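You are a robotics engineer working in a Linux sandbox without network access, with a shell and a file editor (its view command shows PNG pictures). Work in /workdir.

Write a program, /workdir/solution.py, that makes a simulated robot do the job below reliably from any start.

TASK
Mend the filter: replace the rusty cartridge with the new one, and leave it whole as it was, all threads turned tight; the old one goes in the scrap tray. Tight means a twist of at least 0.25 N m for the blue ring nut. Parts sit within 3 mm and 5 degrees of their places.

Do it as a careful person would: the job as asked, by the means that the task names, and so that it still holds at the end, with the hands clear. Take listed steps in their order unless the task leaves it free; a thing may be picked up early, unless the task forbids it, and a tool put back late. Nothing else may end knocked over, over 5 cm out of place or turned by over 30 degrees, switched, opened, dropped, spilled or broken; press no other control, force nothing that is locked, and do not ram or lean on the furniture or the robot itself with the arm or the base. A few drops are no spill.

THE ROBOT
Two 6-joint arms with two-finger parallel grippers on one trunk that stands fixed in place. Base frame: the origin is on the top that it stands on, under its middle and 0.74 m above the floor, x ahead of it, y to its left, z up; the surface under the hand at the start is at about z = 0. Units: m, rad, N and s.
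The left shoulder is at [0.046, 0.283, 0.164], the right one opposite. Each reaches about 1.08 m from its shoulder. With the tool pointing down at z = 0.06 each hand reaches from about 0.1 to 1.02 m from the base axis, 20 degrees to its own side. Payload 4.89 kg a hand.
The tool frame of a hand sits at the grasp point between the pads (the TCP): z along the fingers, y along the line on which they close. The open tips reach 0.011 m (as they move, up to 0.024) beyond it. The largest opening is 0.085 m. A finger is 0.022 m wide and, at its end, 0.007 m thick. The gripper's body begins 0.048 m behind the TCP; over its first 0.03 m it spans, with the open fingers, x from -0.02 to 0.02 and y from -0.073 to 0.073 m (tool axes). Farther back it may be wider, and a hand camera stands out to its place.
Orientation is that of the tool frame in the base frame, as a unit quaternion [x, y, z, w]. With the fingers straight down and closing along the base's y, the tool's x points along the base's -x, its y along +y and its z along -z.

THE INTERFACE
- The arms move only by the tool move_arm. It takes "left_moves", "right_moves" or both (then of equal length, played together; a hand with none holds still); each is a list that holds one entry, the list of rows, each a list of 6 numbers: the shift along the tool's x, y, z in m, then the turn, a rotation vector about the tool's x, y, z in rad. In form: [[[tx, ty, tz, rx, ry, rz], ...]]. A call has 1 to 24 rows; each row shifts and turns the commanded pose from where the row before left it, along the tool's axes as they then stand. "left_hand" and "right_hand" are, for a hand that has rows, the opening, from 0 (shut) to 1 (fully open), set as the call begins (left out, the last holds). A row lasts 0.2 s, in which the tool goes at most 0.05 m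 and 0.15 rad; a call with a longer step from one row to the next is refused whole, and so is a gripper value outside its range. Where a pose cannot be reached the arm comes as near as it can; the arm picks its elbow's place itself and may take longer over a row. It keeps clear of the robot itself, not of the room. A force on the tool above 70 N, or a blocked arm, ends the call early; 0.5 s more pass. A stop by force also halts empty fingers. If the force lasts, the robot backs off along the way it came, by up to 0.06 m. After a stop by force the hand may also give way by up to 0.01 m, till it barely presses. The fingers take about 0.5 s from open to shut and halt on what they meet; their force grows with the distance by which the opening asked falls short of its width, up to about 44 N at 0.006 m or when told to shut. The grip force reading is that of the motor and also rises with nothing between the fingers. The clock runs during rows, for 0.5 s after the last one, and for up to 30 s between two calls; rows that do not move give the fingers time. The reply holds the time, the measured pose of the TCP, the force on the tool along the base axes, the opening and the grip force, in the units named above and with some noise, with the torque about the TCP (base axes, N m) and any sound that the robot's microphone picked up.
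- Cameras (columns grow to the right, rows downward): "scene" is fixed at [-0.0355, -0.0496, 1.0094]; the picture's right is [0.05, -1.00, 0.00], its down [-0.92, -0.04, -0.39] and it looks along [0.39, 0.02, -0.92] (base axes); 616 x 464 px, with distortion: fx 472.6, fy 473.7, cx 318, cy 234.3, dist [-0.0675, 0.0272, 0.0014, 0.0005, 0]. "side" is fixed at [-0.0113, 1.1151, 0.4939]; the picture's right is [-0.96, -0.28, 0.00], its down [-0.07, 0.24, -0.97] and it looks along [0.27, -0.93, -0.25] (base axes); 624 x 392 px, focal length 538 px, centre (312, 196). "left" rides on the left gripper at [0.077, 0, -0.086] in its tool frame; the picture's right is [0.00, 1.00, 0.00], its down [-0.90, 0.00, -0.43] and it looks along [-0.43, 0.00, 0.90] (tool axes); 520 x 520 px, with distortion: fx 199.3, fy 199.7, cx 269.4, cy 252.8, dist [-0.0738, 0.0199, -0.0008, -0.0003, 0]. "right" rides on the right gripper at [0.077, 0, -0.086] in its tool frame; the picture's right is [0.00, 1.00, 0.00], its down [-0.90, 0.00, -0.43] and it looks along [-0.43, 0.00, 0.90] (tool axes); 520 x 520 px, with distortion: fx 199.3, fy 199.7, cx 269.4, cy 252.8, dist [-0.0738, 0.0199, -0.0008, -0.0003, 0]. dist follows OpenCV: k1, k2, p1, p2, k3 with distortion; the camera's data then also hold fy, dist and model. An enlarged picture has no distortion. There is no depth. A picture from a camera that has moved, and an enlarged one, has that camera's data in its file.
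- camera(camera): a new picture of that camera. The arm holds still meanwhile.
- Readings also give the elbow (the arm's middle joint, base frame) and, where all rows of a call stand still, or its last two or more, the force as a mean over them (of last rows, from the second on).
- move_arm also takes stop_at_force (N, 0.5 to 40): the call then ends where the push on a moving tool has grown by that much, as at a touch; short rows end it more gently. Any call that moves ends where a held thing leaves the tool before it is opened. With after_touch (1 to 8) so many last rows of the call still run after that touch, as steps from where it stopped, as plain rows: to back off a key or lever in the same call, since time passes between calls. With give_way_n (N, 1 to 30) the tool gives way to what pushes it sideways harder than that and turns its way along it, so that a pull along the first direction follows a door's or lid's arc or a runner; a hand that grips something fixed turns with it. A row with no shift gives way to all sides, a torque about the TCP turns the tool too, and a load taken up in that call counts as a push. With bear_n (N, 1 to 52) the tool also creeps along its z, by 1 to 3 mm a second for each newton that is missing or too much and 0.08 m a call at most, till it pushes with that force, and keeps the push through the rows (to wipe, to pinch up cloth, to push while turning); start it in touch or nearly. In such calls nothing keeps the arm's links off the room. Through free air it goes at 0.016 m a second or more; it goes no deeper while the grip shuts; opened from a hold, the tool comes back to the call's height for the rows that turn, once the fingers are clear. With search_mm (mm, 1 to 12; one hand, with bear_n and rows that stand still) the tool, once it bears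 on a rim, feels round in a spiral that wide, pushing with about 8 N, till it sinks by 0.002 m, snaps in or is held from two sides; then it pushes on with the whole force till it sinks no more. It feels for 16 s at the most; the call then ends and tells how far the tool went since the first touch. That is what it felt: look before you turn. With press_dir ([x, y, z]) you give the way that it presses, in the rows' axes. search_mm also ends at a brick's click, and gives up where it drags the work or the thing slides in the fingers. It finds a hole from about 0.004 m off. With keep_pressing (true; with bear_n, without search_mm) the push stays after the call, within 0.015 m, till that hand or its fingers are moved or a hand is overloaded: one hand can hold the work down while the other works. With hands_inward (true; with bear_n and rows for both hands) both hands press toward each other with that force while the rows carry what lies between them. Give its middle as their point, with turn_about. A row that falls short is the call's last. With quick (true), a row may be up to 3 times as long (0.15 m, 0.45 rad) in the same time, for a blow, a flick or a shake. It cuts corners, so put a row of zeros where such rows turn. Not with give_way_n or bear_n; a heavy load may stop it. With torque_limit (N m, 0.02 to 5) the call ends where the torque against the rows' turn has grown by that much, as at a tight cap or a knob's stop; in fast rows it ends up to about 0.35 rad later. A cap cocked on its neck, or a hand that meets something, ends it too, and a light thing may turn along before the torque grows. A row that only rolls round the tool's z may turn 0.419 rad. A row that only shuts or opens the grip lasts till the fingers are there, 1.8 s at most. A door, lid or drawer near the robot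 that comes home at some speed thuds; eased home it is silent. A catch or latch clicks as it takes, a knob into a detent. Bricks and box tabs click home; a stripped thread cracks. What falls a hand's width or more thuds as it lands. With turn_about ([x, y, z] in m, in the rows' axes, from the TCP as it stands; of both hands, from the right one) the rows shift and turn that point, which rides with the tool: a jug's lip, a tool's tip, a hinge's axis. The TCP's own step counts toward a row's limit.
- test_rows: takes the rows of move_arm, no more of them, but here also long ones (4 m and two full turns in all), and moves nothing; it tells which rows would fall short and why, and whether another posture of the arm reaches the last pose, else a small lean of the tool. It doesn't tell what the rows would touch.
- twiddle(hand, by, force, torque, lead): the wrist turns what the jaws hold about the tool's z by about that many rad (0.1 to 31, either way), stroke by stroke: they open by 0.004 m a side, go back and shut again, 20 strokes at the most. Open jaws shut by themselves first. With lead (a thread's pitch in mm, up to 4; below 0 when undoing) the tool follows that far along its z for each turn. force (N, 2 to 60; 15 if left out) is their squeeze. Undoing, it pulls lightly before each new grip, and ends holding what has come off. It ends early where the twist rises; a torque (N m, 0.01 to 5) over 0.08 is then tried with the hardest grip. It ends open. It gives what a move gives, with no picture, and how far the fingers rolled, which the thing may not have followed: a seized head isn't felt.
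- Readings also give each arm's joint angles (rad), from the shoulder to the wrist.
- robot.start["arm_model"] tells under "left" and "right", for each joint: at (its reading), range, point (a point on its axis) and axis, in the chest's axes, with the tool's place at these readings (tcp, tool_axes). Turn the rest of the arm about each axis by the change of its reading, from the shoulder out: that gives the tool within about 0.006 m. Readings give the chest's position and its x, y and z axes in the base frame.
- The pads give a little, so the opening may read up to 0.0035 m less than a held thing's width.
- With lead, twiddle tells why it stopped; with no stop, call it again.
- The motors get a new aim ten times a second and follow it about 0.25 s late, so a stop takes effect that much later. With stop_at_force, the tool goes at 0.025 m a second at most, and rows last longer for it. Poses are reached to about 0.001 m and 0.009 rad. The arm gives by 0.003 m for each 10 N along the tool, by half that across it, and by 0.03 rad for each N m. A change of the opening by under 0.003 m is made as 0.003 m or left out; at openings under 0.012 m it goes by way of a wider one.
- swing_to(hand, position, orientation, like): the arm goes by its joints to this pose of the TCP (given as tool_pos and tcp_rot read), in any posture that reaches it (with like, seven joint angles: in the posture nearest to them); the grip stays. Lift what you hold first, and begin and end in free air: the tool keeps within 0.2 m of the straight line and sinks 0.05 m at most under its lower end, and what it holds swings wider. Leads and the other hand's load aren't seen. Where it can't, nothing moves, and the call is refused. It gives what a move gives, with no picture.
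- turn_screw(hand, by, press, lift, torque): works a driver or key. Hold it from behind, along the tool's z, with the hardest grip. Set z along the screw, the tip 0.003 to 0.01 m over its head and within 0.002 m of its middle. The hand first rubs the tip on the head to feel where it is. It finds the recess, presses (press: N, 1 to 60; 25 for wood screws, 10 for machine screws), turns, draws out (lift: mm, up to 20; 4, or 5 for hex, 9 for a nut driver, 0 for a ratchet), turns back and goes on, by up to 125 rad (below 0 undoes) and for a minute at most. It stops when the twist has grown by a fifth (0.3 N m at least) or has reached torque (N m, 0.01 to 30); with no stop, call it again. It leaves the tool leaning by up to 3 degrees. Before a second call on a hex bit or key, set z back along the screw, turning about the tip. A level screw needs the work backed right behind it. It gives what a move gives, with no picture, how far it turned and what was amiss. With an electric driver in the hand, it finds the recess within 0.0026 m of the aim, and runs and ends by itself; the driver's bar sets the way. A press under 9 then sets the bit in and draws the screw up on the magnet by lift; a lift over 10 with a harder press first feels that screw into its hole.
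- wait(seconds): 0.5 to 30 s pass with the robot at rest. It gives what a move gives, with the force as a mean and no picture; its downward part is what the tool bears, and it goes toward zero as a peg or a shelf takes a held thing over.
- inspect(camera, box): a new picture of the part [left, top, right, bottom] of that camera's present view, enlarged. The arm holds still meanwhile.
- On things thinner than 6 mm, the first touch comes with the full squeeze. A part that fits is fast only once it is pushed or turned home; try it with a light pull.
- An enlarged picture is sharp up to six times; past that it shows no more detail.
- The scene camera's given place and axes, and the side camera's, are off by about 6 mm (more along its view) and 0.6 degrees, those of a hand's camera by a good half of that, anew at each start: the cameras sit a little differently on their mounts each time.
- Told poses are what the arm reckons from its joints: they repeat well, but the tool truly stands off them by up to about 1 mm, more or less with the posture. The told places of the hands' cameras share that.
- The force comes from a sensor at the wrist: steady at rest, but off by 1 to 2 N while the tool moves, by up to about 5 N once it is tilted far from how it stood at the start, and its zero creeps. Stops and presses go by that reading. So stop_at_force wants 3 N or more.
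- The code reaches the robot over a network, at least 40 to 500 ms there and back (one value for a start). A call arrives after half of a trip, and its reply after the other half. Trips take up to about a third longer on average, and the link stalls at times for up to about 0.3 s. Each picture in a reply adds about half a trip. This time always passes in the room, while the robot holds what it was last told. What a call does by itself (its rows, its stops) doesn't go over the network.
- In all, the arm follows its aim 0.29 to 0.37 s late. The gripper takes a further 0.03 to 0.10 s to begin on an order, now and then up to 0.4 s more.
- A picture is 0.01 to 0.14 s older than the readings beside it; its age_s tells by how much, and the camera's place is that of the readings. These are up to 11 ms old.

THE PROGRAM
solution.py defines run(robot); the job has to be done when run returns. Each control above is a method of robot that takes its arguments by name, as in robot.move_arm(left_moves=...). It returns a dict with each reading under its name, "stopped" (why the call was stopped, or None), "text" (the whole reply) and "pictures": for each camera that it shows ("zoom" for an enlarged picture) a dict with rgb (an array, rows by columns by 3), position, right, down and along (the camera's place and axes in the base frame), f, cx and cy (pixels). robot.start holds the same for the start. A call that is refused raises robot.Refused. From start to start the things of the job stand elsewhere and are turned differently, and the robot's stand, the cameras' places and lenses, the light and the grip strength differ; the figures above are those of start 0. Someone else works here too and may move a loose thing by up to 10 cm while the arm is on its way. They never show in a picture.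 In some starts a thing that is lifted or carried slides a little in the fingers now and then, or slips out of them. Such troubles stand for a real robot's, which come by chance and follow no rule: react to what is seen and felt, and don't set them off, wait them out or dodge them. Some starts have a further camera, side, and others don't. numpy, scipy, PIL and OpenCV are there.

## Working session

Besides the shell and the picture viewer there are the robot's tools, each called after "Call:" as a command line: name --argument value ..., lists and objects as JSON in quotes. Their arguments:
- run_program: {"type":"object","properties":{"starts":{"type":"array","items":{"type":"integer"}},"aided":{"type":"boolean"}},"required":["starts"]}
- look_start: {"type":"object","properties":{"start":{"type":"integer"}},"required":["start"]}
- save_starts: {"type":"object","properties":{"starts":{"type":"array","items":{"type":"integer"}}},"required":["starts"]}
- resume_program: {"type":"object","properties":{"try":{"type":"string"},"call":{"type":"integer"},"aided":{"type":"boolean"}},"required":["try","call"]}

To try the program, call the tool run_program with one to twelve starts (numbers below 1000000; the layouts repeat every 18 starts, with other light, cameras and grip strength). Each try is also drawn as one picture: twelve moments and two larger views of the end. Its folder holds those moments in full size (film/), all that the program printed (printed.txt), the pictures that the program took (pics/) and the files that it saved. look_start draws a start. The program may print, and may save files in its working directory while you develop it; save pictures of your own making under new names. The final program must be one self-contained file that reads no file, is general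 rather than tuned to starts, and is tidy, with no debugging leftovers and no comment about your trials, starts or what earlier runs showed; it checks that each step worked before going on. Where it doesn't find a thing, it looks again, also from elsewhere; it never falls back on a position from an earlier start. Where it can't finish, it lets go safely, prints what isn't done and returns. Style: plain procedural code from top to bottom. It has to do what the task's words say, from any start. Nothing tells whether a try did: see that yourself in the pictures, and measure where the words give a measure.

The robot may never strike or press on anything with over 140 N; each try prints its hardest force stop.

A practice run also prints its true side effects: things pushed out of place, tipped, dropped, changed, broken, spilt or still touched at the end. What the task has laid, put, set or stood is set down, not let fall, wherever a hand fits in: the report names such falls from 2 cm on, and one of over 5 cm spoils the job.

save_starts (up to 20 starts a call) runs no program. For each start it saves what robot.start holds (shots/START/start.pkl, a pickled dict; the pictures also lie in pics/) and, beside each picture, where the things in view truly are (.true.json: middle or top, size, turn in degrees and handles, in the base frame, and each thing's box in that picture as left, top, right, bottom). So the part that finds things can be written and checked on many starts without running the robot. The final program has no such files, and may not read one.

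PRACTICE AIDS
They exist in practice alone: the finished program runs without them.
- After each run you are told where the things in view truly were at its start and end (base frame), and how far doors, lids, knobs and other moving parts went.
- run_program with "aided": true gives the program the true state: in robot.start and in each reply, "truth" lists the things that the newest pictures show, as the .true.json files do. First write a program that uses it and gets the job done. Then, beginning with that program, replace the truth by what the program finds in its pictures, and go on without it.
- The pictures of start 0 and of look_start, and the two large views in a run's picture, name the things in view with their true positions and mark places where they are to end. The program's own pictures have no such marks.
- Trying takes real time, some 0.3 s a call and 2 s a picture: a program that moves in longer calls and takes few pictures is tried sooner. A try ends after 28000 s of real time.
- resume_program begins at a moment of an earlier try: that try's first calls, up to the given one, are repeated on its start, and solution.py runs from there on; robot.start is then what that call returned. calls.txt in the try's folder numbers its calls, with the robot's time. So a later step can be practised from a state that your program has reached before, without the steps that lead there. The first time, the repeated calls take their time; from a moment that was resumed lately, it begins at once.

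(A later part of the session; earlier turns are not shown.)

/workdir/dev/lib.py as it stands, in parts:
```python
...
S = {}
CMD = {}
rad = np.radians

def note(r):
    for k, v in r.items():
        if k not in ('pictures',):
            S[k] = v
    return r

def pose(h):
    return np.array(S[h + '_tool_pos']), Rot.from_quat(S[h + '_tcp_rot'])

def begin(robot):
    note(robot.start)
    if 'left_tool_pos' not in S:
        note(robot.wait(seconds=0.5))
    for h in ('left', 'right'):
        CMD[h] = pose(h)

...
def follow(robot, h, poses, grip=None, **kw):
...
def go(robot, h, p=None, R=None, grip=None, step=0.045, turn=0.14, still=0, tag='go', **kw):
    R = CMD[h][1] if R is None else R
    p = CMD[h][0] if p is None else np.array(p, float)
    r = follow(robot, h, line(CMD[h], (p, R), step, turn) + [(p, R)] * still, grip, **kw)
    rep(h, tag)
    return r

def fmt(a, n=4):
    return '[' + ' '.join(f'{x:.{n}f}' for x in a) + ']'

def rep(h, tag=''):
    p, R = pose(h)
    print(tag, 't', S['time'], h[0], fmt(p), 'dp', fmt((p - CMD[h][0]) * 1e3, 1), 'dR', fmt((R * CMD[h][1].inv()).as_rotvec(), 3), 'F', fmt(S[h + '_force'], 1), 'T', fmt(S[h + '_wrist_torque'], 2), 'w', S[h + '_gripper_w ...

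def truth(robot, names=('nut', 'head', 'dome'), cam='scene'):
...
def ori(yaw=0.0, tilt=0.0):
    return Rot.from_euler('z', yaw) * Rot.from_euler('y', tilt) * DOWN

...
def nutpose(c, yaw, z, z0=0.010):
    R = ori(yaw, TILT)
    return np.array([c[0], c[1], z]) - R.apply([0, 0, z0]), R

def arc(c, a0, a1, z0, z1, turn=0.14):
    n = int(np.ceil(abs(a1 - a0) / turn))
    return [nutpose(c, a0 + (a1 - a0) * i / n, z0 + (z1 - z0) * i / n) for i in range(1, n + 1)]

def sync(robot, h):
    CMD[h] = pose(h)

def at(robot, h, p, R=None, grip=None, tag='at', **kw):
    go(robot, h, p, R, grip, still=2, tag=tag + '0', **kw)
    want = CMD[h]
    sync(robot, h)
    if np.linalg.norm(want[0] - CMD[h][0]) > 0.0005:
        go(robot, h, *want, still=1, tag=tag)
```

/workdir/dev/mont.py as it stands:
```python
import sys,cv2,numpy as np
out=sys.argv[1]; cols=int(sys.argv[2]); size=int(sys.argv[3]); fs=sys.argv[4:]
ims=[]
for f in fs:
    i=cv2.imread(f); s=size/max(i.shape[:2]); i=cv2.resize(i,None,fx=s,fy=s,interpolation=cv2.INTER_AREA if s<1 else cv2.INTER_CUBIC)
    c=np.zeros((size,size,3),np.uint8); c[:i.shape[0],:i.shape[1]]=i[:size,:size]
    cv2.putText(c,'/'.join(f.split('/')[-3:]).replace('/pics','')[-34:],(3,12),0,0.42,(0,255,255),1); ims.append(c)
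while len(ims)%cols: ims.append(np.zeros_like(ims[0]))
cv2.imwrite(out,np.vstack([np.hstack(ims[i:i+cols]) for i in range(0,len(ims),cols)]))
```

Call:
resume_program --try "006_start0" --call 85 --aided true

```text
start 0: the program ran to its end; ended at 226 s after 28 calls; force stops 0; side effects: inlet plug is still touched; inlet nut is still touched; picture: runs/007_start0/film.png
truly, at the start (base frame, m): new cartridge middle [0.236, 0.162, 0.045], turned 150.0 degrees; red end plug middle [0.25, 0.005, 0.124], turned -90.0 degrees; clear filter dome middle [0.25, 0.005, 0.1], turned -90.0 degrees; blue ring nut middle [0.25, 0.005, 0.058], turned -90.0 degrees; rusty cartridge middle [0.25, 0.005, 0.086], turned -90.0 degrees; scrap tray top [0.255, -0.22, 0.016], turned -90.0 degrees; water filter leaflet middle [0.579, 0.039, 0.133], turned -90.0 degrees; scrap tray middle [0.255, -0.22, 0.027], turned -90.0 degrees
truly, at the end (base frame, m): new cartridge middle [0.236, 0.162, 0.045], turned 150.0 degrees; red end plug middle [0.25, 0.005, 0.14], turned -89.0 degrees; clear filter dome middle [0.38, 0.12, 0.058], turned -89.0 degrees; blue ring nut middle [0.369, -0.221, 0.195], turned -167.0 degrees; rusty cartridge middle [0.25, 0.005, 0.086], turned -89.0 degrees; scrap tray top [0.255, -0.22, 0.016], turned -90.0 degrees; brass filter head middle [0.25, 0.005, 0.042], turned -89.0 degrees; water filter work board middle [0.3, 0.005, 0.011], turned -90.0 degrees; scrap tray middle [0.255, -0.22, 0.027], turned -90.0 degrees; water filter leaflet middle [0.579, 0.039, 0.133], turned -90.0 degrees
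dR [0.000 0.000 0.000] F [0.7 -0.1 -0.8] T [0.01 0.13 0.00] w 0.0399 gf 20.9
dome up t 202.1 l [0.2502 0.0047 0.1404] dp [0.2 -0.3 0.4] dR [0.000 0.000 0.000] F [0.2 -0.1 -0.8] T [0.02 0.05 -0.02] w 0.0399 gf 20.9
   TRUTH new [0.236, 0.162, 0.045] yaw 150.0 tilt 0 z [0.012, 0.078]; red [0.25, 0.005, 0.124] yaw -89.0 tilt 0 z [0.112, 0.136]; clear [0.251, 0.005, 0.115] yaw -89.0 tilt 0 z [0.069, 0.16]; blue [0.369, -0.221, 0.195] yaw -167.0 tilt 0 z [0.184, 0.206]; rusty [0.25, 0.005, 0.086] yaw -89.0 tilt 0 z [0.053, 0.119]; brass [0.25, 0.005, 0.042] yaw -89.0 tilt 0 z [0.012, 0.072]
dome up t 206.6 l [0.2499 0.0046 0.2247] dp [-0.1 -0.4 -0.3] dR [0.000 0.000 0.000] F [0.7 -0.4 -1.0] T [0.05 0.11 -0.01] w 0.0399 gf 21.0
go t 208.8 l [0.3797 0.1197 0.2248] dp [-0.3 -0.3 -0.2] dR [-0.002 -0.000 -0.000] F [0.3 0.3 -0.5] T [-0.05 0.05 0.00] w 0.0399 gf 21.0
go t 210.4 l [0.3792 0.1194 0.0896] dp [-0.8 -0.6 -0.4] dR [-0.002 -0.000 -0.000] F [0.0 -0.7 -0.7] T [0.08 0.02 0.02] w 0.0399 gf 20.9
   TEXT ["stopped in row 5 (left hand): the force on the tool changed by as much as was asked; the commanded pose now lies on the row's line, as far along as the tool got"]
dome down t 212.1 l [0.3797 0.1197 0.0835] dp [0.0 0.0 0.0] dR [0.000 0.000 0.000] F [0.3 -0.7 -0.1] T [0.09 0.04 -0.01] w 0.0399 gf 21.6
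go t 213.7 l [0.3797 0.1197 0.0834] dp [0.0 0.0 -0.1] dR [0.000 0.000 0.000] F [0.1 -0.4 -0.2] T [0.07 0.03 0.00] w 0.0601 gf 0.1
go t 215.1 l [0.3795 0.1201 0.2003] dp [-0.5 0.1 0.3] dR [-0.002 -0.002 -0.000] F [-0.1 -0.7 -0.5] T [0.09 0.00 0.00] w 0.0601 gf 0.0
go t 216.6 l [0.2495 0.0050 0.1999] dp [-0.5 -0.0 -0.1] dR [0.004 -0.004 0.000] F [0.4 -0.5 -0.9] T [0.08 0.07 -0.02] w 0.0399 gf 0.1
at0 t 218.2 l [0.2504 0.0049 0.1480] dp [0.4 -0.1 0.0] dR [0.000 0.000 0.000] F [0.3 0.1 -0.4] T [-0.01 0.06 0.00] w 0.0399 gf 0.0
grip plug t 220.3 l [0.2504 0.0049 0.1482] dp [0.0 0.0 0.2] dR [0.000 0.000 0.000] F [-0.2 -0.2 0.2] T [0.03 -0.02 -0.01] w 0.0141 gf 19.3
plug up t 224.7 l [0.2503 0.0051 0.1642] dp [0.3 0.1 -0.8] dR [-0.002 -0.000 -0.000] F [0.2 0.4 -1.1] T [-0.06 0.04 -0.01] w 0.0141 gf 18.9
   TRUTH new [0.236, 0.162, 0.045] yaw 150.0 tilt 0 z [0.012, 0.078]; red [0.25, 0.005, 0.14] yaw -89.0 tilt 0 z [0.128, 0.152]; clear [0.38, 0.12, 0.058] yaw -89.0 tilt 0 z [0.012, 0.103]; blue [0.369, -0.221, 0.195] yaw -167.0 tilt 0 z [0.184, 0.206]; rusty [0.25, 0.005, 0.086] yaw -89.0 tilt 0 z [0.053, 0.119]; brass [0.25, 0.005, 0.042] yaw -89.0 tilt 0 z [0.012, 0.072]
```

```bash
cd /workdir; D=runs/$(ls runs | tail -1); cat $D/printed.txt | sed -e 's/dR \[[^]]*\]//' -e 's/tilt 0//g' | head -14; ls $D/pics/*.png | tail -16 | xargs -n1 basename | tr '\n' ' '
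```

```text
nut up t 184.8 r [0.2524 0.0115 0.1106] dp [0.1 -0.8 0.4]  F [0.8 0.1 0.5] T [0.04 -0.02 -0.11] w 0.0584 gf 43.7
nut up t 189.0 r [0.2523 0.0114 0.1908] dp [0.0 -0.9 0.6]  F [1.0 0.2 -0.1] T [-0.03 0.00 -0.14] w 0.0584 gf 43.0
   TRUTH new [0.236, 0.162, 0.045] yaw 150.0  z [0.012, 0.078]; red [0.25, 0.005, 0.124] yaw -89.0  z [0.112, 0.136]; clear [0.251, 0.005, 0.1] yaw -89.0  z [0.054, 0.145]; blue [0.25, 0.005, 0.179] yaw -92.0  z [0.169, 0.19]; rusty [0.25, 0.005, 0.086] yaw -89.0  z [0.053, 0.119]; brass [0.25, 0.005, 0.042] yaw -89.0  z [0.012, 0.072]
go t 192.0 r [0.3760 -0.2220 0.2063] dp [-1.1 -2.0 -0.8]  F [0.0 0.0 1.1] T [0.01 -0.07 -0.05] w 0.0584 gf 43.9
go t 194.8 l [0.2499 0.0050 0.2204] dp [-0.1 -0.0 0.4]  F [1.4 0.2 -0.1] T [-0.05 0.21 0.00] w 0.0853 gf 0.1
at0 t 196.6 l [0.2503 0.0049 0.1253] dp [0.3 -0.1 0.3]  F [0.4 -0.2 -0.6] T [0.02 0.07 0.01] w 0.0605 gf 0.0
grip dome t 198.3 l [0.2504 0.0048 0.1255] dp [0.1 -0.1 0.2]  F [0.7 -0.1 -0.8] T [0.01 0.13 0.00] w 0.0399 gf 20.9
dome up t 202.1 l [0.2502 0.0047 0.1404] dp [0.2 -0.3 0.4]  F [0.2 -0.1 -0.8] T [0.02 0.05 -0.02] w 0.0399 gf 20.9
   TRUTH new [0.236, 0.162, 0.045] yaw 150.0  z [0.012, 0.078]; red [0.25, 0.005, 0.124] yaw -89.0  z [0.112, 0.136]; clear [0.251, 0.005, 0.115] yaw -89.0  z [0.069, 0.16]; blue [0.369, -0.221, 0.195] yaw -167.0  z [0.184, 0.206]; rusty [0.25, 0.005, 0.086] yaw -89.0  z [0.053, 0.119]; brass [0.25, 0.005, 0.042] yaw -89.0  z [0.012, 0.072]
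dome up t 206.6 l [0.2499 0.0046 0.2247] dp [-0.1 -0.4 -0.3]  F [0.7 -0.4 -1.0] T [0.05 0.11 -0.01] w 0.0399 gf 21.0
go t 208.8 l [0.3797 0.1197 0.2248] dp [-0.3 -0.3 -0.2]  F [0.3 0.3 -0.5] T [-0.05 0.05 0.00] w 0.0399 gf 21.0
go t 210.4 l [0.3792 0.1194 0.0896] dp [-0.8 -0.6 -0.4]  F [0.0 -0.7 -0.7] T [0.08 0.02 0.02] w 0.0399 gf 20.9
   TEXT ["stopped in row 5 (left hand): the force on the tool changed by as much as was asked; the commanded pose now lies on the row's line, as far along as the tool got"]
dome down t 212.1 l [0.3797 0.1197 0.0835] dp [0.0 0.0 0.0]  F [0.3 -0.7 -0.1] T [0.09 0.04 -0.01] w 0.0399 gf 21.6
112_scene.png 113_side.png 115_zoom.png 117_scene.png 119_right.png 125_scene.png 127_zoom.png 128_zoom.png 129_left.png 140_scene.png 141_zoom.png 142_left.png 
```

```bash
cd /workdir; P=runs/007_start0/pics; python3 dev/mont.py m1.png 3 620 $P/115_zoom.png $P/127_zoom.png $P/128_zoom.png $P/141_zoom.png $P/129_left.png $P/142_left.png; python3 -c "
import cv2,numpy as np; i=cv2.imread('/workdir/m1.png'); cv2.imwrite('/workdir/m1.png',np.vstack([i[:392],i[620:]]))"; cat $P/127_zoom.json
```

```text
{"position": [-0.0113, 1.1151, 0.4939], "right": [-0.9593, -0.2823, 0.0], "down": [-0.0709, 0.2408, -0.968], "along": [0.2733, -0.9286, -0.2511], "f": 3198.4, "cx": 151.6, "cy": -118.8, "age_s": 0.114}
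```

View /workdir/m1.png

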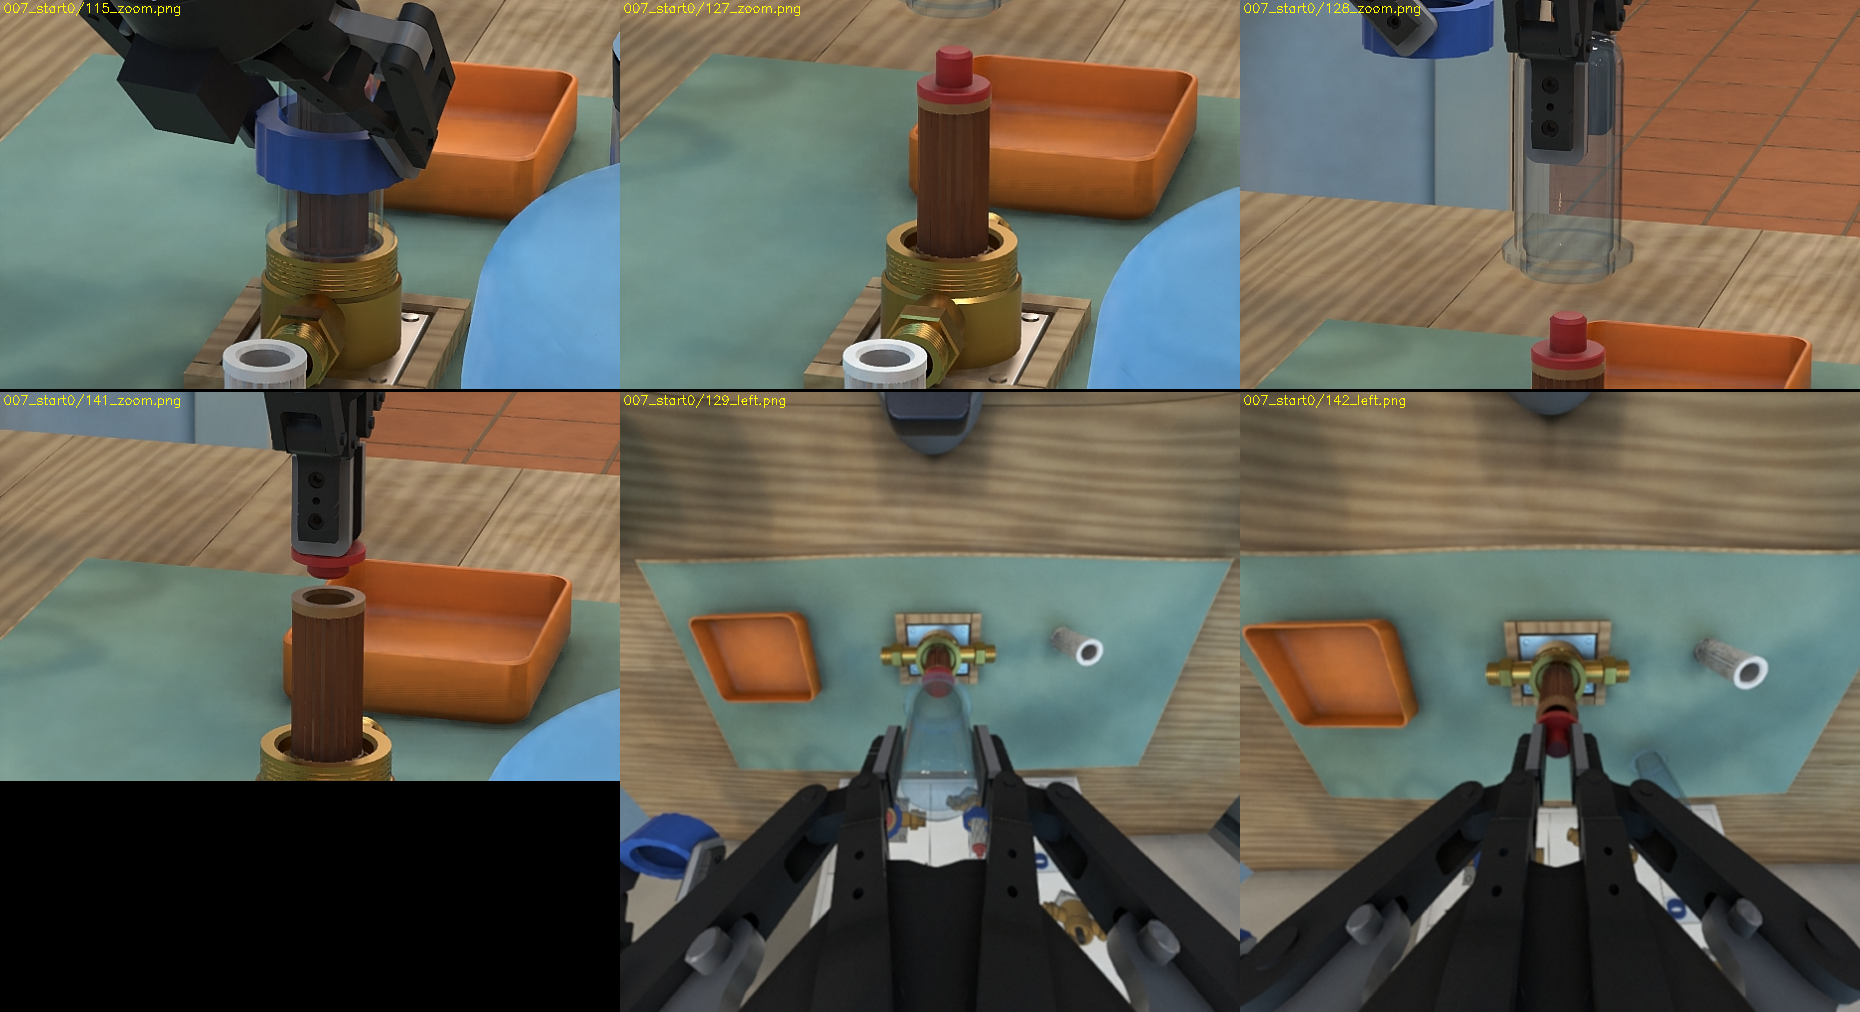

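```bash
cd /workdir; cat >> dev/lib.py <<'EOF'

def T(name):
    t = S['truth']
    t = t['things'] if isinstance(t, dict) else t
    for x in t:
        if 'centre' in x and name in x['name']:
            return x

def inhand(h, name, tag=''):
    x = T(name)
    if x is None:
        print('   INHAND', tag, name, None); return
    p, R = pose(h)
    print('   INHAND', tag, name, fmt(R.inv().apply(np.array(x['centre']) - p) * 1e3, 1), 'tilt', x['tilt'], 'yaw', x['yaw'], x['centre'], 'w', S[h + '_gripper_width'])
EOF
cat > dev/a1.py <<'EOF'
ALL = ('nut', 'head', 'dome', 'plug', 'cartridge', 'tray')
h = 'right'
A0, A1 = rad(-60), rad(120)
def pick(robot, name, dz, w, up):
    truth(robot, ALL, 'right')
    if T(name) is None: truth(robot, ALL)
    x = T(name); c = x['centre']; top = x['foot_top_z'][1]
    go(robot, h, [c[0], c[1], max(CMD[h][0][2], top + 0.045)], ori(), grip=w + 0.025)
    truth(robot, (name,), 'right')
    x = T(name); c = x['centre']; top = x['foot_top_z'][1]
    at(robot, h, [c[0], c[1], top + dz], step=0.02)
    go(robot, h, grip=w - 0.004, still=3, tag='grip ' + name)
    inhand(h, name, 'gripped')
    go(robot, h, [c[0], c[1], top + dz + up], step=0.015, tag='lifted')
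    inhand(h, name, 'lifted')
    truth(robot, (name,), 'right')
    inhand(h, name, 'lifted2')
def put(robot, name, xy, z, w, clear, slow):
    go(robot, h, [xy[0], xy[1], CMD[h][0][2]], tag='carried')
    inhand(h, name, 'carried')
    at(robot, h, [xy[0], xy[1], z + slow], step=0.02)
    truth(robot, (name,), 'right')
    inhand(h, name, 'lowered')
    go(robot, h, [xy[0], xy[1], z - 0.004], step=0.003, stop_at_force=4, tag='down')
    print('   short by', round((pose(h)[0][2] - z) * 1e3, 1))
    inhand(h, name, 'down')
    go(robot, h, grip=w + 0.02, still=2, tag='open')
    go(robot, h, CMD[h][0] + [0, 0, clear], step=0.02)
def run(robot):
    begin(robot)
    c = T('nut')['centre'][:2]
    go(robot, 'left', [0.40, 0.50, 0.35])
    go(robot, h, [c[0], c[1], 0.22], ori())
    go(robot, h, *nutpose(c, A0, 0.18), still=1)
    z = 0.063
    for k in range(10):
        sync(robot, h)
        go(robot, h, *nutpose(c, A0, z), still=1, step=0.02, tag='fix')
        go(robot, h, grip=0.0, still=2, tag=f'grip {k}')
        z1 = z + 0.001
        follow(robot, h, arc(c, A0, A1, z, z1) + [nutpose(c, A1, z1)]); rep(h, 'turn')
        z = z1
        free = False
        if k >= 7:
            go(robot, h, *nutpose(c, A1, z + 0.002), step=0.001, still=3, tag='lift')
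            free = S[h + '_force'][2] > -3
            go(robot, h, *nutpose(c, A1, z), step=0.001, still=1, tag='back')
        go(robot, h, grip=0.075, still=1, tag='open')
        if free: break
        follow(robot, h, arc(c, A1, A0, z, z) + [nutpose(c, A0, z)]); rep(h, 'return')
    truth(robot, ALL)
    go(robot, h, *nutpose(c, A1, 0.19))
    go(robot, h, [c[0], c[1], 0.21], ori())
    pick(robot, 'dome', -0.028, 0.04, 0.105)
    truth(robot, ALL)
    park1 = (c[0] + 0.12, c[1] - 0.11)
    put(robot, 'dome', park1, 0.012 + 0.091 - 0.028, 0.04, 0.125, 0.015)
    truth(robot, ALL)
    pick(robot, 'plug', 0.013, 0.014, 0.025)
    park2 = (c[0] + 0.12, c[1] + 0.04)
    put(robot, 'plug', park2, 0.012 + 0.024 + 0.013, 0.014, 0.13, 0.008)
    pick(robot, 'rusty', -0.012, 0.028, 0.04)
    truth(robot, ALL)
    put(robot, 'rusty', T('tray')['centre'], 0.016 + 0.066 - 0.012, 0.028, 0.10, 0.008)
    pick(robot, 'new', -0.012, 0.028, 0.08)
    c = T('head')['centre'] if T('head') else c
    put(robot, 'new', c, 0.119 - 0.012, 0.028, 0.06, 0.025)
    pick(robot, 'plug', 0.013, 0.014, 0.12)
    put(robot, 'plug', c, 0.136 + 0.013, 0.014, 0.04, 0.012)
    pick(robot, 'dome', -0.028, 0.04, 0.15)
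    put(robot, 'dome', c, 0.145 - 0.028, 0.04, 0.09, 0.09)
    truth(robot, ALL)
    go(robot, h, *nutpose(c, A1, 0.19), grip=0.075, still=1)
    z = 0.071
    for k in range(12):
        sync(robot, h)
        go(robot, h, *nutpose(c, A1, z), still=1, step=0.02, tag='fix')
        go(robot, h, grip=0.0, still=2, tag=f'grip {k}')
        z1 = z - 0.001
        r = follow(robot, h, arc(c, A1, A0, z - 0.0005, z1 - 0.0005) + [nutpose(c, A0, z1 - 0.0005)], torque_limit=0.45); rep(h, 'turn')
        print('   NUT', T('nut'))
        z = z1
        if r['stopped']:
            note(robot.wait(seconds=0.6)); rep(h, 'tight')
        go(robot, h, grip=0.075, still=1, tag='open')
        if r['stopped']: break
        follow(robot, h, arc(c, A0, A1, z, z) + [nutpose(c, A1, z)]); rep(h, 'return')
    go(robot, h, CMD[h][0] + [0, 0, 0.13])
    truth(robot, ALL)
EOF
cat dev/lib.py dev/a1.py > solution.py
```

```text
(no output)
```

Call:
run_program --starts '[0]' --aided true

```text
start 0: the program ran to its end; ended at 386 s after 184 calls; force stops 0; side effects: none; picture: runs/008_start0/film.png
truly, at the start (base frame, m): new cartridge middle [0.236, 0.162, 0.045], turned 150.0 degrees; red end plug middle [0.25, 0.005, 0.124], turned -90.0 degrees; clear filter dome middle [0.25, 0.005, 0.1], turned -90.0 degrees; blue ring nut middle [0.25, 0.005, 0.058], turned -90.0 degrees; rusty cartridge middle [0.25, 0.005, 0.086], turned -90.0 degrees; scrap tray top [0.255, -0.22, 0.016], turned -90.0 degrees; water filter leaflet middle [0.579, 0.039, 0.133], turned -90.0 degrees; scrap tray middle [0.255, -0.22, 0.027], turned -90.0 degrees
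truly, at the end (base frame, m): new cartridge middle [0.25, 0.005, 0.086], turned 147.0 degrees; red end plug middle [0.25, 0.005, 0.124], turned -54.0 degrees; clear filter dome middle [0.25, 0.005, 0.1], turned -80.0 degrees; blue ring nut middle [0.25, 0.005, 0.058], turned -15.0 degrees; rusty cartridge middle [0.256, -0.219, 0.049], turned -90.0 degrees; scrap tray top [0.255, -0.22, 0.016], turned -90.0 degrees; brass filter head middle [0.25, 0.005, 0.042], turned -89.0 degrees; water filter work board middle [0.3, 0.005, 0.011], turned -90.0 degrees; scrap tray middle [0.255, -0.22, 0.027], turned -90.0 degrees; water filter leaflet middle [0.579, 0.039, 0.133], turned -90.0 degrees
 T [-0.06 0.13 0.02] w 0.0752 gf 0.0
return t 359.6 r [0.2463 0.0119 0.0711] dp [0.8 0.8 -1.0] dR [0.000 -0.005 0.006] F [1.2 -0.1 0.8] T [-0.01 0.05 -0.08] w 0.0752 gf 0.2
fix t 360.8 r [0.2451 0.0109 0.0720] dp [-0.4 -0.2 -0.1] dR [0.001 0.007 -0.004] F [1.0 -0.2 0.8] T [0.00 0.03 -0.08] w 0.0752 gf 0.0
grip 6 t 362.4 r [0.2460 0.0116 0.0727] dp [0.5 0.5 0.6] dR [0.003 0.004 -0.005] F [4.3 -0.1 0.5] T [0.01 0.03 -0.05] w 0.058 gf 43.2
turn t 368.0 r [0.2537 -0.0011 0.0719] dp [1.2 0.0 1.3] dR [0.002 0.000 -0.000] F [1.4 3.3 6.6] T [-0.16 0.10 0.00] w 0.058 gf 43.9
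   NUT {'name': 'blue ring nut', 'centre': [0.25, 0.005, 0.059], 'size': [0.059, 0.059, 0.021], 'yaw': 86.0, 'tilt': 0, 'foot_top_z': [0.049, 0.07]}
open t 369.8 r [0.2537 -0.0011 0.0718] dp [1.2 0.0 1.2] dR [0.002 0.000 -0.000] F [0.2 -0.7 0.9] T [-0.02 0.13 -0.02] w 0.0752 gf 0.1
return t 375.4 r [0.2460 0.0116 0.0706] dp [0.5 0.5 -0.5] dR [0.003 -0.001 -0.001] F [0.9 0.3 0.6] T [-0.05 0.01 -0.09] w 0.0752 gf 0.1
fix t 376.6 r [0.2460 0.0116 0.0704] dp [0.5 0.5 -0.7] dR [0.003 -0.001 -0.001] F [1.0 0.1 0.7] T [-0.02 0.01 -0.07] w 0.0752 gf 0.2
grip 7 t 378.2 r [0.2462 0.0114 0.0718] dp [0.7 0.3 0.7] dR [0.003 0.003 -0.002] F [1.1 -1.7 4.7] T [0.08 0.00 -0.09] w 0.058 gf 43.6
   TEXT ['stopped in row 15 (right hand): the torque grew by the amount asked; the commanded pose is now the measured one']
turn t 381.8 r [0.2572 0.0072 0.0713] dp [0.0 0.0 0.0] dR [0.000 0.000 0.000] F [0.8 -0.1 2.1] T [-0.09 -0.19 -0.66] w 0.058 gf 43.5
   NUT {'name': 'blue ring nut', 'centre': [0.25, 0.005, 0.058], 'size': [0.059, 0.059, 0.021], 'yaw': -15.0, 'tilt': 0, 'foot_top_z': [0.048, 0.069]}
tight t 383.0 r [0.2572 0.0072 0.0714] dp [0.0 0.0 0.1] dR [0.002 0.001 0.006] F [1.4 -1.6 3.4] T [-0.01 0.07 -0.56] w 0.058 gf 43.2
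open t 384.4 r [0.2572 0.0073 0.0713] dp [0.0 0.1 0.0] dR [0.002 0.001 0.015] F [0.0 0.1 2.1] T [0.09 -0.18 -0.05] w 0.0752 gf 0.1
go t 385.8 r [0.2561 0.0075 0.2015] dp [-1.1 0.3 0.2] dR [0.002 -0.003 0.015] F [0.1 0.1 1.5] T [0.05 -0.10 -0.06] w 0.0752 gf 0.1
   TRUTH new [0.25, 0.005, 0.086] yaw 147.0 tilt 0 z [0.053, 0.119]; red [0.25, 0.005, 0.124] yaw -54.0 tilt 0 z [0.112, 0.136]; clear [0.25, 0.005, 0.1] yaw -80.0 tilt 0 z [0.054, 0.145]; blue [0.25, 0.005, 0.058] yaw -15.0 tilt 0 z [0.048, 0.069]; rusty [0.256, -0.219, 0.049] yaw -90.0 tilt 0 z [0.016, 0.082]; brass [0.25, 0.005, 0.042] yaw -89.0 tilt 0 z [0.012, 0.072]; scrap [0.255, -0.22, 0.027] yaw -90.0 tilt 0 z [0.012, 0.042]
```

```bash
cd /workdir; grep -E "INHAND|short by|^lift " runs/008_start0/printed.txt | cut -c1-130 | grep -v -E "lifted |carried" | head -36
python3 - <<'EOF'
s=open('/workdir/dev/lib.py').read()
s=s.replace("rad = np.radians\n","rad = np.radians\nLOG = []\ndef print(*a):\n    with open('log.txt', 'a') as f:\n        f.write(' '.join(str(x) for x in a) + '\\n')\n",1)
open('/workdir/dev/lib.py','w').write(s)
EOF
cat dev/lib.py dev/a1.py > solution.py
```

```text
lift t 128.9 r [0.2459 0.0111 0.0807] dp [-0.6 -0.0 0.6] dR [-0.008 -0.004 0.002] F [1.2 0.2 -0.1] T [-0.10 0.01 -0.11] w 0.058 gf
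   INHAND gripped dome [0.2 0.2 16.7] tilt 0 yaw -89.0 [0.25, 0.005, 0.1] w 0.0399
   INHAND lifted2 dome [0.9 0.3 17.9] tilt 0 yaw -89.0 [0.249, 0.005, 0.204] w 0.0399
   INHAND lowered dome [0.3 0.5 16.9] tilt 0 yaw -90.0 [0.369, -0.104, 0.073] w 0.0399
   short by -0.4
   INHAND down dome [0.7 0.5 16.6] tilt 0 yaw -90.0 [0.369, -0.105, 0.058] w 0.0399
   INHAND gripped plug [0.3 -0.3 24.9] tilt 0 yaw -90.0 [0.25, 0.005, 0.124] w 0.0141
   INHAND lifted2 plug [0.3 -0.0 24.8] tilt 1 yaw -90.0 [0.25, 0.005, 0.149] w 0.0141
   INHAND lowered plug [1.2 0.4 24.8] tilt 0 yaw -90.0 [0.369, 0.045, 0.032] w 0.0141
   short by -0.3
   INHAND down plug [1.3 0.4 24.7] tilt 0 yaw -90.0 [0.369, 0.045, 0.024] w 0.0141
   INHAND gripped rusty [0.4 0.2 21.1] tilt 0 yaw -90.0 [0.249, 0.005, 0.086] w 0.0279
   INHAND lifted2 rusty [0.1 0.6 20.9] tilt 0 yaw -90.0 [0.249, 0.005, 0.127] w 0.0279
   INHAND lowered rusty [0.1 0.2 21.0] tilt 0 yaw -90.0 [0.255, -0.219, 0.057] w 0.0279
   short by 0.3
   INHAND down rusty [-0.6 0.3 21.3] tilt 0 yaw -90.0 [0.256, -0.219, 0.049] w 0.0279
   INHAND gripped new [-0.0 0.5 21.5] tilt 0 yaw 150.0 [0.236, 0.162, 0.045] w 0.0279
   INHAND lifted2 new [-0.2 0.4 21.1] tilt 0 yaw 150.0 [0.236, 0.162, 0.125] w 0.0279
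   INHAND lowered new [0.2 -0.1 21.9] tilt 1 yaw 150.0 [0.248, 0.005, 0.11] w 0.0279
   short by 16.0
   INHAND down new [-0.3 0.3 21.0] tilt 0 yaw 150.0 [0.249, 0.005, 0.102] w 0.0279
   INHAND gripped plug [-0.4 0.5 25.6] tilt 1 yaw -89.0 [0.369, 0.046, 0.024] w 0.0141
   INHAND lifted2 plug [-1.4 -0.1 25.4] tilt 1 yaw -89.0 [0.37, 0.045, 0.144] w 0.0141
   INHAND lowered plug [-1.1 -0.4 26.0] tilt 1 yaw -89.0 [0.251, 0.005, 0.135] w 0.0141
   short by 0.9
   INHAND down plug [-1.4 -0.1 25.9] tilt 1 yaw -89.0 [0.251, 0.005, 0.124] w 0.0141
   INHAND gripped dome [-0.5 0.6 16.8] tilt 0 yaw -90.0 [0.369, -0.105, 0.058] w 0.0399
   INHAND lifted2 dome [-0.7 -0.3 16.9] tilt 0 yaw -90.0 [0.37, -0.106, 0.208] w 0.0399
   INHAND lowered dome [-1.1 0.3 16.6] tilt 0 yaw -90.0 [0.25, 0.005, 0.19] w 0.0399
   short by 7.1
   INHAND down dome [-0.1 0.3 17.1] tilt 0 yaw -90.0 [0.249, 0.005, 0.107] w 0.0399
```

Call:
run_program --starts '[1,2,3,4,5,6]' --aided true

```text
start 1: the program ran to its end; ended at 400 s after 181 calls; force stops 0; side effects: none; picture: runs/009_start1/film.png
truly, at the start (base frame, m): new cartridge middle [0.222, 0.195, 0.045], turned -8.0 degrees; red end plug middle [0.3, 0.005, 0.124], turned -90.0 degrees; clear filter dome middle [0.3, 0.005, 0.1], turned -90.0 degrees; blue ring nut middle [0.3, 0.005, 0.058], turned -90.0 degrees; rusty cartridge middle [0.3, 0.005, 0.086], turned -90.0 degrees; scrap tray top [0.305, -0.22, 0.016], turned -90.0 degrees; water filter leaflet middle [0.632, 0.016, 0.133], turned -90.0 degrees; scrap tray middle [0.305, -0.22, 0.027], turned -90.0 degrees; water filter work board middle [0.35, 0.005, 0.011], turned -90.0 degrees; brass filter head middle [0.3, 0.005, 0.042], turned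 -90.0 degrees
truly, at the end (base frame, m): new cartridge middle [0.222, 0.195, 0.045], turned -8.0 degrees; red end plug middle [0.299, 0.005, 0.084], turned -89.0 degrees; clear filter dome middle [0.3, 0.005, 0.099], turned -89.0 degrees; blue ring nut middle [0.3, 0.005, 0.058], turned -13.0 degrees; rusty cartridge middle [0.305, -0.22, 0.049], turned -90.0 degrees; scrap tray top [0.305, -0.22, 0.016], turned -90.0 degrees; brass filter head middle [0.3, 0.005, 0.042], turned -89.0 degrees; water filter work board middle [0.35, 0.005, 0.011], turned -90.0 degrees; scrap tray middle [0.305, -0.22, 0.027], turned -90.0 degrees; water filter leaflet middle [0.632, 0.016, 0.133], turned -90.0 degrees

start 2: the program ran to its end; ended at 389 s after 183 calls; force stops 0; side effects: none; picture: runs/009_start2/film.png
truly, at the start (base frame, m): new cartridge middle [0.246, 0.184, 0.045], turned -30.0 degrees; red end plug middle [0.3, -0.045, 0.124], turned -90.0 degrees; clear filter dome middle [0.3, -0.045, 0.1], turned -90.0 degrees; blue ring nut middle [0.3, -0.045, 0.058], turned -90.0 degrees; rusty cartridge middle [0.3, -0.045, 0.086], turned -90.0 degrees; scrap tray top [0.305, -0.27, 0.016], turned -90.0 degrees; water filter leaflet middle [0.622, -0.045, 0.133], turned -90.0 degrees; scrap tray middle [0.305, -0.27, 0.027], turned -90.0 degrees; water filter work board middle [0.35, -0.045, 0.011], turned -90.0 degrees; brass filter head middle [0.3, -0.045, 0.042], turned -90.0 degrees
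truly, at the end (base frame, m): new cartridge middle [0.3, -0.044, 0.086], turned -29.0 degrees; red end plug middle [0.301, -0.045, 0.124], turned -88.0 degrees; clear filter dome middle [0.301, -0.045, 0.099], turned -89.0 degrees; blue ring nut middle [0.3, -0.045, 0.058], turned -18.0 degrees; rusty cartridge middle [0.305, -0.27, 0.049], turned -89.0 degrees; scrap tray top [0.305, -0.27, 0.016], turned -90.0 degrees; brass filter head middle [0.3, -0.045, 0.042], turned -89.0 degrees; water filter work board middle [0.35, -0.045, 0.011], turned -90.0 degrees; scrap tray middle [0.305, -0.27, 0.027], turned -90.0 degrees; water filter leaflet middle [0.622, -0.045, 0.133], turned -90.0 degrees; boot dryer key middle [0.636, 0.69, 0.19], slid to -0.0 (shut 0.0, open 0.004)
truly, parts that move: boot dryer key slides from 0 (shut) to 4 (open) mm: -0 at the start, -0 to -0 on the way, -0 at the end

start 3: the program ran to its end; ended at 464 s after 210 calls; force stops 0; side effects: none; picture: runs/009_start3/film.png
truly, at the start (base frame, m): new cartridge middle [0.183, 0.2, 0.045], turned -50.0 degrees; red end plug middle [0.25, 0.055, 0.124], turned -90.0 degrees; clear filter dome middle [0.25, 0.055, 0.1], turned -90.0 degrees; blue ring nut middle [0.25, 0.055, 0.058], turned -90.0 degrees; rusty cartridge middle [0.25, 0.055, 0.086], turned -90.0 degrees; scrap tray top [0.255, -0.17, 0.016], turned -90.0 degrees; water filter leaflet middle [0.571, -0.027, 0.133], turned -90.0 degrees; scrap tray middle [0.255, -0.17, 0.027], turned -90.0 degrees
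truly, at the end (base frame, m): new cartridge middle [0.183, 0.2, 0.045], turned -50.0 degrees; red end plug middle [0.251, 0.054, 0.084], turned -92.0 degrees; clear filter dome middle [0.25, 0.055, 0.1], turned -102.0 degrees; blue ring nut middle [0.25, 0.055, 0.066], turned -116.0 degrees; rusty cartridge middle [0.255, -0.17, 0.049], turned -89.0 degrees; scrap tray top [0.255, -0.17, 0.016], turned -90.0 degrees; brass filter head middle [0.25, 0.055, 0.042], turned -89.0 degrees; water filter work board middle [0.3, 0.055, 0.011], turned -90.0 degrees; scrap tray middle [0.255, -0.17, 0.027], turned -90.0 degrees; water filter leaflet middle [0.571, -0.027, 0.133], turned -90.0 degrees

start 4: the program ran to its end; ended at 272 s after 148 calls; force stops 0; side effects: none; picture: runs/009_start4/film.png
truly, at the start (base frame, m): new cartridge middle [0.205, 0.228, 0.045], turned 136.0 degrees; red end plug middle [0.3, 0.055, 0.124], turned -90.0 degrees; clear filter dome middle [0.3, 0.055, 0.1], turned -90.0 degrees; blue ring nut middle [0.3, 0.055, 0.058], turned -90.0 degrees; rusty cartridge middle [0.3, 0.055, 0.086], turned -90.0 degrees; scrap tray top [0.305, -0.17, 0.016], turned -90.0 degrees; water filter leaflet middle [0.626, 0.056, 0.133], turned -91.0 degrees; boot dryer key middle [0.636, 0.79, 0.19], slid to -0.0 (shut 0.0, open 0.004); scrap tray middle [0.305, -0.17, 0.027], turned -90.0 degrees
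truly, at the end (base frame, m): new cartridge middle [0.205, 0.228, 0.045], turned 136.0 degrees; red end plug middle [0.301, 0.055, 0.084], turned -89.0 degrees; clear filter dome middle [0.301, 0.055, 0.1], turned -90.0 degrees; blue ring nut middle [0.3, 0.055, 0.065], turned 71.0 degrees; rusty cartridge middle [0.306, -0.17, 0.049], turned -89.0 degrees; scrap tray top [0.305, -0.17, 0.016], turned -90.0 degrees; brass filter head middle [0.3, 0.055, 0.042], turned -90.0 degrees; water filter work board middle [0.35, 0.055, 0.011], turned -90.0 degrees; scrap tray middle [0.305, -0.17, 0.027], turned -90.0 degrees; water filter leaflet middle [0.626, 0.056, 0.133], turned -91.0 degrees; boot dryer key middle [0.636, 0.79, 0.19], slid to -0.0 (shut 0.0, open 0.004)
truly, parts that move: boot dryer key slides from 0 (shut) to 4 (open) mm: -0 at the start, -0 to -0 on the way, -0 at the end

start 5: the program ran to its end; ended at 374 s after 182 calls; force stops 0; side effects: none; picture: runs/009_start5/film.png
truly, at the start (base frame, m): new cartridge middle [0.21, 0.172, 0.045], turned 16.0 degrees; red end plug middle [0.25, -0.045, 0.124], turned -90.0 degrees; clear filter dome middle [0.25, -0.045, 0.1], turned -90.0 degrees; blue ring nut middle [0.25, -0.045, 0.058], turned -90.0 degrees; rusty cartridge middle [0.25, -0.045, 0.086], turned -90.0 degrees; scrap tray top [0.255, -0.27, 0.016], turned -90.0 degrees; water filter leaflet middle [0.572, -0.045, 0.133], turned -90.0 degrees; scrap tray middle [0.255, -0.27, 0.027], turned -90.0 degrees; water filter work board middle [0.3, -0.045, 0.011], turned -90.0 degrees; brass filter head middle [0.25, -0.045, 0.042], turned -90.0 degrees
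truly, at the end (base frame, m): new cartridge middle [0.25, -0.045, 0.086], turned 13.0 degrees; red end plug middle [0.251, -0.045, 0.124], turned -90.0 degrees; clear filter dome middle [0.251, -0.045, 0.099], turned -91.0 degrees; blue ring nut middle [0.25, -0.045, 0.058], turned -19.0 degrees; rusty cartridge middle [0.256, -0.27, 0.049], turned -89.0 degrees; scrap tray top [0.255, -0.27, 0.016], turned -90.0 degrees; brass filter head middle [0.25, -0.045, 0.042], turned -89.0 degrees; water filter work board middle [0.3, -0.045, 0.011], turned -90.0 degrees; scrap tray middle [0.255, -0.27, 0.027], turned -90.0 degrees; water filter leaflet middle [0.572, -0.045, 0.133], turned -90.0 degrees

start 6: the program ran to its end; ended at 388 s after 183 calls; force stops 0; side effects: none; picture: runs/009_start6/film.png
truly, at the start (base frame, m): new cartridge middle [0.269, 0.159, 0.045], turned -136.0 degrees; red end plug middle [0.3, 0.005, 0.124], turned -90.0 degrees; clear filter dome middle [0.3, 0.005, 0.1], turned -90.0 degrees; blue ring nut middle [0.3, 0.005, 0.058], turned -90.0 degrees; rusty cartridge middle [0.3, 0.005, 0.086], turned -90.0 degrees; scrap tray top [0.305, -0.22, 0.016], turned -90.0 degrees; water filter leaflet middle [0.622, 0.005, 0.133], turned -90.0 degrees; scrap tray middle [0.305, -0.22, 0.027], turned -90.0 degrees; water filter work board middle [0.35, 0.005, 0.011], turned -90.0 degrees; brass filter head middle [0.3, 0.005, 0.042], turned -90.0 degrees
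truly, at the end (base frame, m): new cartridge middle [0.3, 0.005, 0.086], turned -141.0 degrees; red end plug middle [0.3, 0.005, 0.124], turned -84.0 degrees; clear filter dome middle [0.3, 0.004, 0.1], turned -90.0 degrees; blue ring nut middle [0.3, 0.005, 0.058], turned -11.0 degrees; rusty cartridge middle [0.306, -0.221, 0.049], turned -90.0 degrees; scrap tray top [0.305, -0.22, 0.016], turned -90.0 degrees; brass filter head middle [0.3, 0.005, 0.042], turned -89.0 degrees; water filter work board middle [0.35, 0.005, 0.011], turned -90.0 degrees; scrap tray middle [0.305, -0.22, 0.027], turned -90.0 degrees; water filter leaflet middle [0.622, 0.005, 0.133], turned -90.0 degrees
```

```bash
cd /workdir; ls runs/009_start1; for s in 1 3 4; do echo == $s; grep -n -E "TEXT" runs/009_start$s/log.txt | grep -v "force on the tool changed" | cut -c1-330; done; grep -n -B4 -A3 "grip new" runs/009_start1/log.txt | cut -c1-170; for s in 2 5 6; do echo == $s; grep -E "short by" runs/009_start$s/log.txt | tr '\n' ' '; done
```

```text
calls.txt
film
film.png
log.txt
pics
printed.txt
solution.py
== 1
121:   TEXT ['right hand out of reach, approached as far as the arm can: row 3 (row 3: the arm would meet the other arm; short by 0.01 m and 0.0 rad)']
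123:   TEXT ['right hand out of reach, approached as far as the arm can: row 1 (row 1: the arm would meet the other arm; short by 0.031 m and 0.0 rad)']
231:   TEXT ['stopped in row 15 (right hand): the torque grew by the amount asked; the commanded pose is now the measured one']
== 3
6:   TEXT ['right hand out of reach, approached as far as the arm can: row 21 (row 21: the arm would meet the other arm; short by 0.001 m and 0.14 rad)']
12:   TEXT ['right hand out of reach, approached as far as the arm can: row 21 (row 21: the arm would meet the other arm; short by 0.001 m and 0.14 rad)']
18:   TEXT ['right hand out of reach, approached as far as the arm can: row 21 (row 21: the arm would meet the other arm; short by 0.001 m and 0.122 rad)']
24:   TEXT ['right hand out of reach, approached as far as the arm can: row 21 (row 21: the arm would meet the other arm; short by 0.001 m and 0.122 rad)']
30:   TEXT ['right hand out of reach, approached as far as the arm can: row 21 (row 21: the arm would meet the other arm; short by 0.001 m and 0.122 rad)']
36:   TEXT ['right hand out of reach, approached as far as the arm can: row 21 (row 21: the arm would meet the other arm; short by 0.001 m and 0.122 rad)']
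42:   TEXT ['right hand out of reach, approached as far as the arm can: row 21 (row 21: the arm would meet the other arm; short by 0.001 m and 0.122 rad)']
48:   TEXT ['right hand out of reach, approached as far as the arm can: row 21 (row 21: the arm would meet the other arm; short by 0.001 m and 0.105 rad)']
56:   TEXT ['right hand out of reach, approached as far as the arm can: row 21 (row 21: the arm would meet the other arm; short by 0.001 m and 0.105 rad)']
136:   TEXT ['right hand out of reach, approached as far as the arm can: row 9 (row 9: the arm would meet the other arm; short by 0.037 m and 0.0 rad)']
139:   TEXT ['right hand out of reach, approached as far as the arm can: row 1 (row 1: the arm would meet the other arm; short by 0.014 m and 0.0 rad)']
141:   TEXT ['right hand out of reach, approached as far as the arm can: row 1 (row 1: the arm would meet the other arm; short by 0.035 m and 0.0 rad)']
206:   TEXT ['right hand out of reach, approached as far as the arm can: row 1 (row 1: the arm would meet the other arm; short by 0.019 m and 0.0 rad)']
213:   TEXT ['right hand out of reach, approached as far as the arm can: row 1 (row 1: the arm would meet the other arm; short by 0.018 m and 0.0 rad)']
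220:   TEXT ['right hand out of reach, approached as far as the arm can: row 1 (row 1: the arm would meet the other arm; short by 0.018 m and 0.0 rad)']
227:   TEXT ['right hand out of reach, approached as far as the arm can: row 1 (row 1: the arm would meet the other arm; short by 0.019 m and 0.0 rad)']
234:   TEXT ['right hand out of reach, approached as far as the arm can: row 1 (row 1: the arm would meet the other arm; short by 0.018 m and 0.0 rad)']
241:   TEXT ['right hand out of reach, approached as far as the arm can: row 1 (row 1: the arm would meet the other arm; short by 0.018 m and 0.0 rad)']
248:   TEXT ['right hand out of reach, approached as far as the arm can: row 1 (row 1: the arm would meet the other arm; short by 0.017 m and 0.0 rad)']
255:   TEXT ['right hand out of reach, approached as far as the arm can: row 1 (row 1: the arm would meet the other arm; short by 0.017 m and 0.0 rad)']
262:   TEXT ['right hand out of reach, approached as far as the arm can: row 1 (row 1: the arm would meet the other arm; short by 0.018 m and 0.0 rad)']
269:   TEXT ['right hand out of reach, approached as far as the arm can: row 1 (row 1: the arm would meet the other arm; short by 0.017 m and 0.0 rad)']
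276:   TEXT ['right hand out of reach, approached as far as the arm can: row 1 (row 1: the arm would meet the other arm; short by 0.016 m and 0.0 rad)']
283:   TEXT ['right hand out of reach, approached as far as the arm can: row 1 (row 1: the arm would meet the other arm; short by 0.016 m and 0.0 rad)']
== 4
6:   TEXT ['right hand out of reach, approached as far as the arm can: row 23 (row 23: the arm would meet the other arm; short by 0.001 m and 0.087 rad)']
12:   TEXT ['right hand out of reach, approached as far as the arm can: row 23 (row 23: the arm would meet the other arm; short by 0.001 m and 0.087 rad)']
18:   TEXT ['right hand out of reach, approached as far as the arm can: row 23 (row 23: the arm would meet the other arm; short by 0.001 m and 0.087 rad)']
24:   TEXT ['right hand out of reach, approached as far as the arm can: row 23 (row 23: the arm would meet the other arm; short by 0.001 m and 0.087 rad)']
30:   TEXT ['right hand out of reach, approached as far as the arm can: row 23 (row 23: the arm would meet the other arm; short by 0.0 m and 0.07 rad)']
36:   TEXT ['right hand out of reach, approached as far as the arm can: row 23 (row 23: the arm would meet the other arm; short by 0.0 m and 0.07 rad)']
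42:   TEXT ['right hand out of reach, approached as far as the arm can: row 23 (row 23: the arm would meet the other arm; short by 0.001 m and 0.07 rad)']
48:   TEXT ['right hand out of reach, approached as far as the arm can: row 23 (row 23: the arm would meet the other arm; short by 0.0 m and 0.052 rad)']
127:   TEXT ['right hand out of reach, approached as far as the arm can: row 10 (row 10: the arm would meet the other arm; short by 0.033 m and 0.0 rad)']
130:   TEXT ['right hand out of reach, approached as far as the arm can: row 1 (row 1: the arm would meet the other arm; short by 0.011 m and 0.0 rad)']
132:   TEXT ['right hand out of reach, approached as far as the arm can: row 1 (row 1: the arm would meet the other arm; short by 0.034 m and 0.0 rad)']
198:   TEXT ['right hand out of reach, approached as far as the arm can: row 6 (row 6: the arm would meet the other arm; short by 0.01 m and 0.0 rad)']
201:   TEXT ['stopped in row 22 (right hand): the torque grew by the amount asked; the commanded pose is now the measured one']
121-   TEXT ['right hand out of reach, approached as far as the arm can: row 3 (row 3: the arm would meet the other arm; short by 0.01 m and 0.0 rad)']
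122-at0 t 206.7 r [0.2236 0.1957 0.1272] dp [1.6 0.7 61.2] dR [0.000 0.004 -0.006] F [0.3 0.5 0.4] T [-0.04 0.03 0.03] w 0.0532 gf 0.0
123-   TEXT ['right hand out of reach, approached as far as the arm can: row 1 (row 1: the arm would meet the other arm; short by 0.031 m and 0.0 rad)']
124-at t 207.7 r [0.2235 0.1956 0.1274] dp [1.5 0.6 61.4] dR [0.000 0.004 -0.006] F [0.2 0.6 0.4] T [-0.07 0.01 0.04] w 0.0532 gf 0.0
125:grip new t 209.6 r [0.2236 0.1956 0.1273] dp [1.6 0.6 61.3] dR [0.000 0.004 -0.006] F [0.0 0.6 0.4] T [-0.07 -0.01 0.03] w 0.024 gf 0.0
126-   INHAND gripped new [1.3 -0.6 82.3] tilt 0 yaw -8.0 [0.222, 0.195, 0.045] w 0.024
127-lifted t 211.7 r [0.2236 0.1960 0.2073] dp [1.6 1.0 61.3] dR [0.000 0.002 -0.006] F [0.5 0.3 0.3] T [-0.04 0.07 -0.01] w 0.024 gf 0.1
128-   INHAND lifted new [1.3 -1.0 162.3] tilt 0 yaw -8.0 [0.222, 0.195, 0.045] w 0.024
== 2
   short by 0.4    short by 0.2    short by 0.1    short by 0.5    short by 0.3    short by -0.5 == 5
   short by 0.1    short by 0.1    short by 0.1    short by 15.7    short by -0.1    short by 64.8 == 6
   short by 0.4    short by 0.2    short by 0.2    short by 0.0    short by -0.3    short by 0.4 
```

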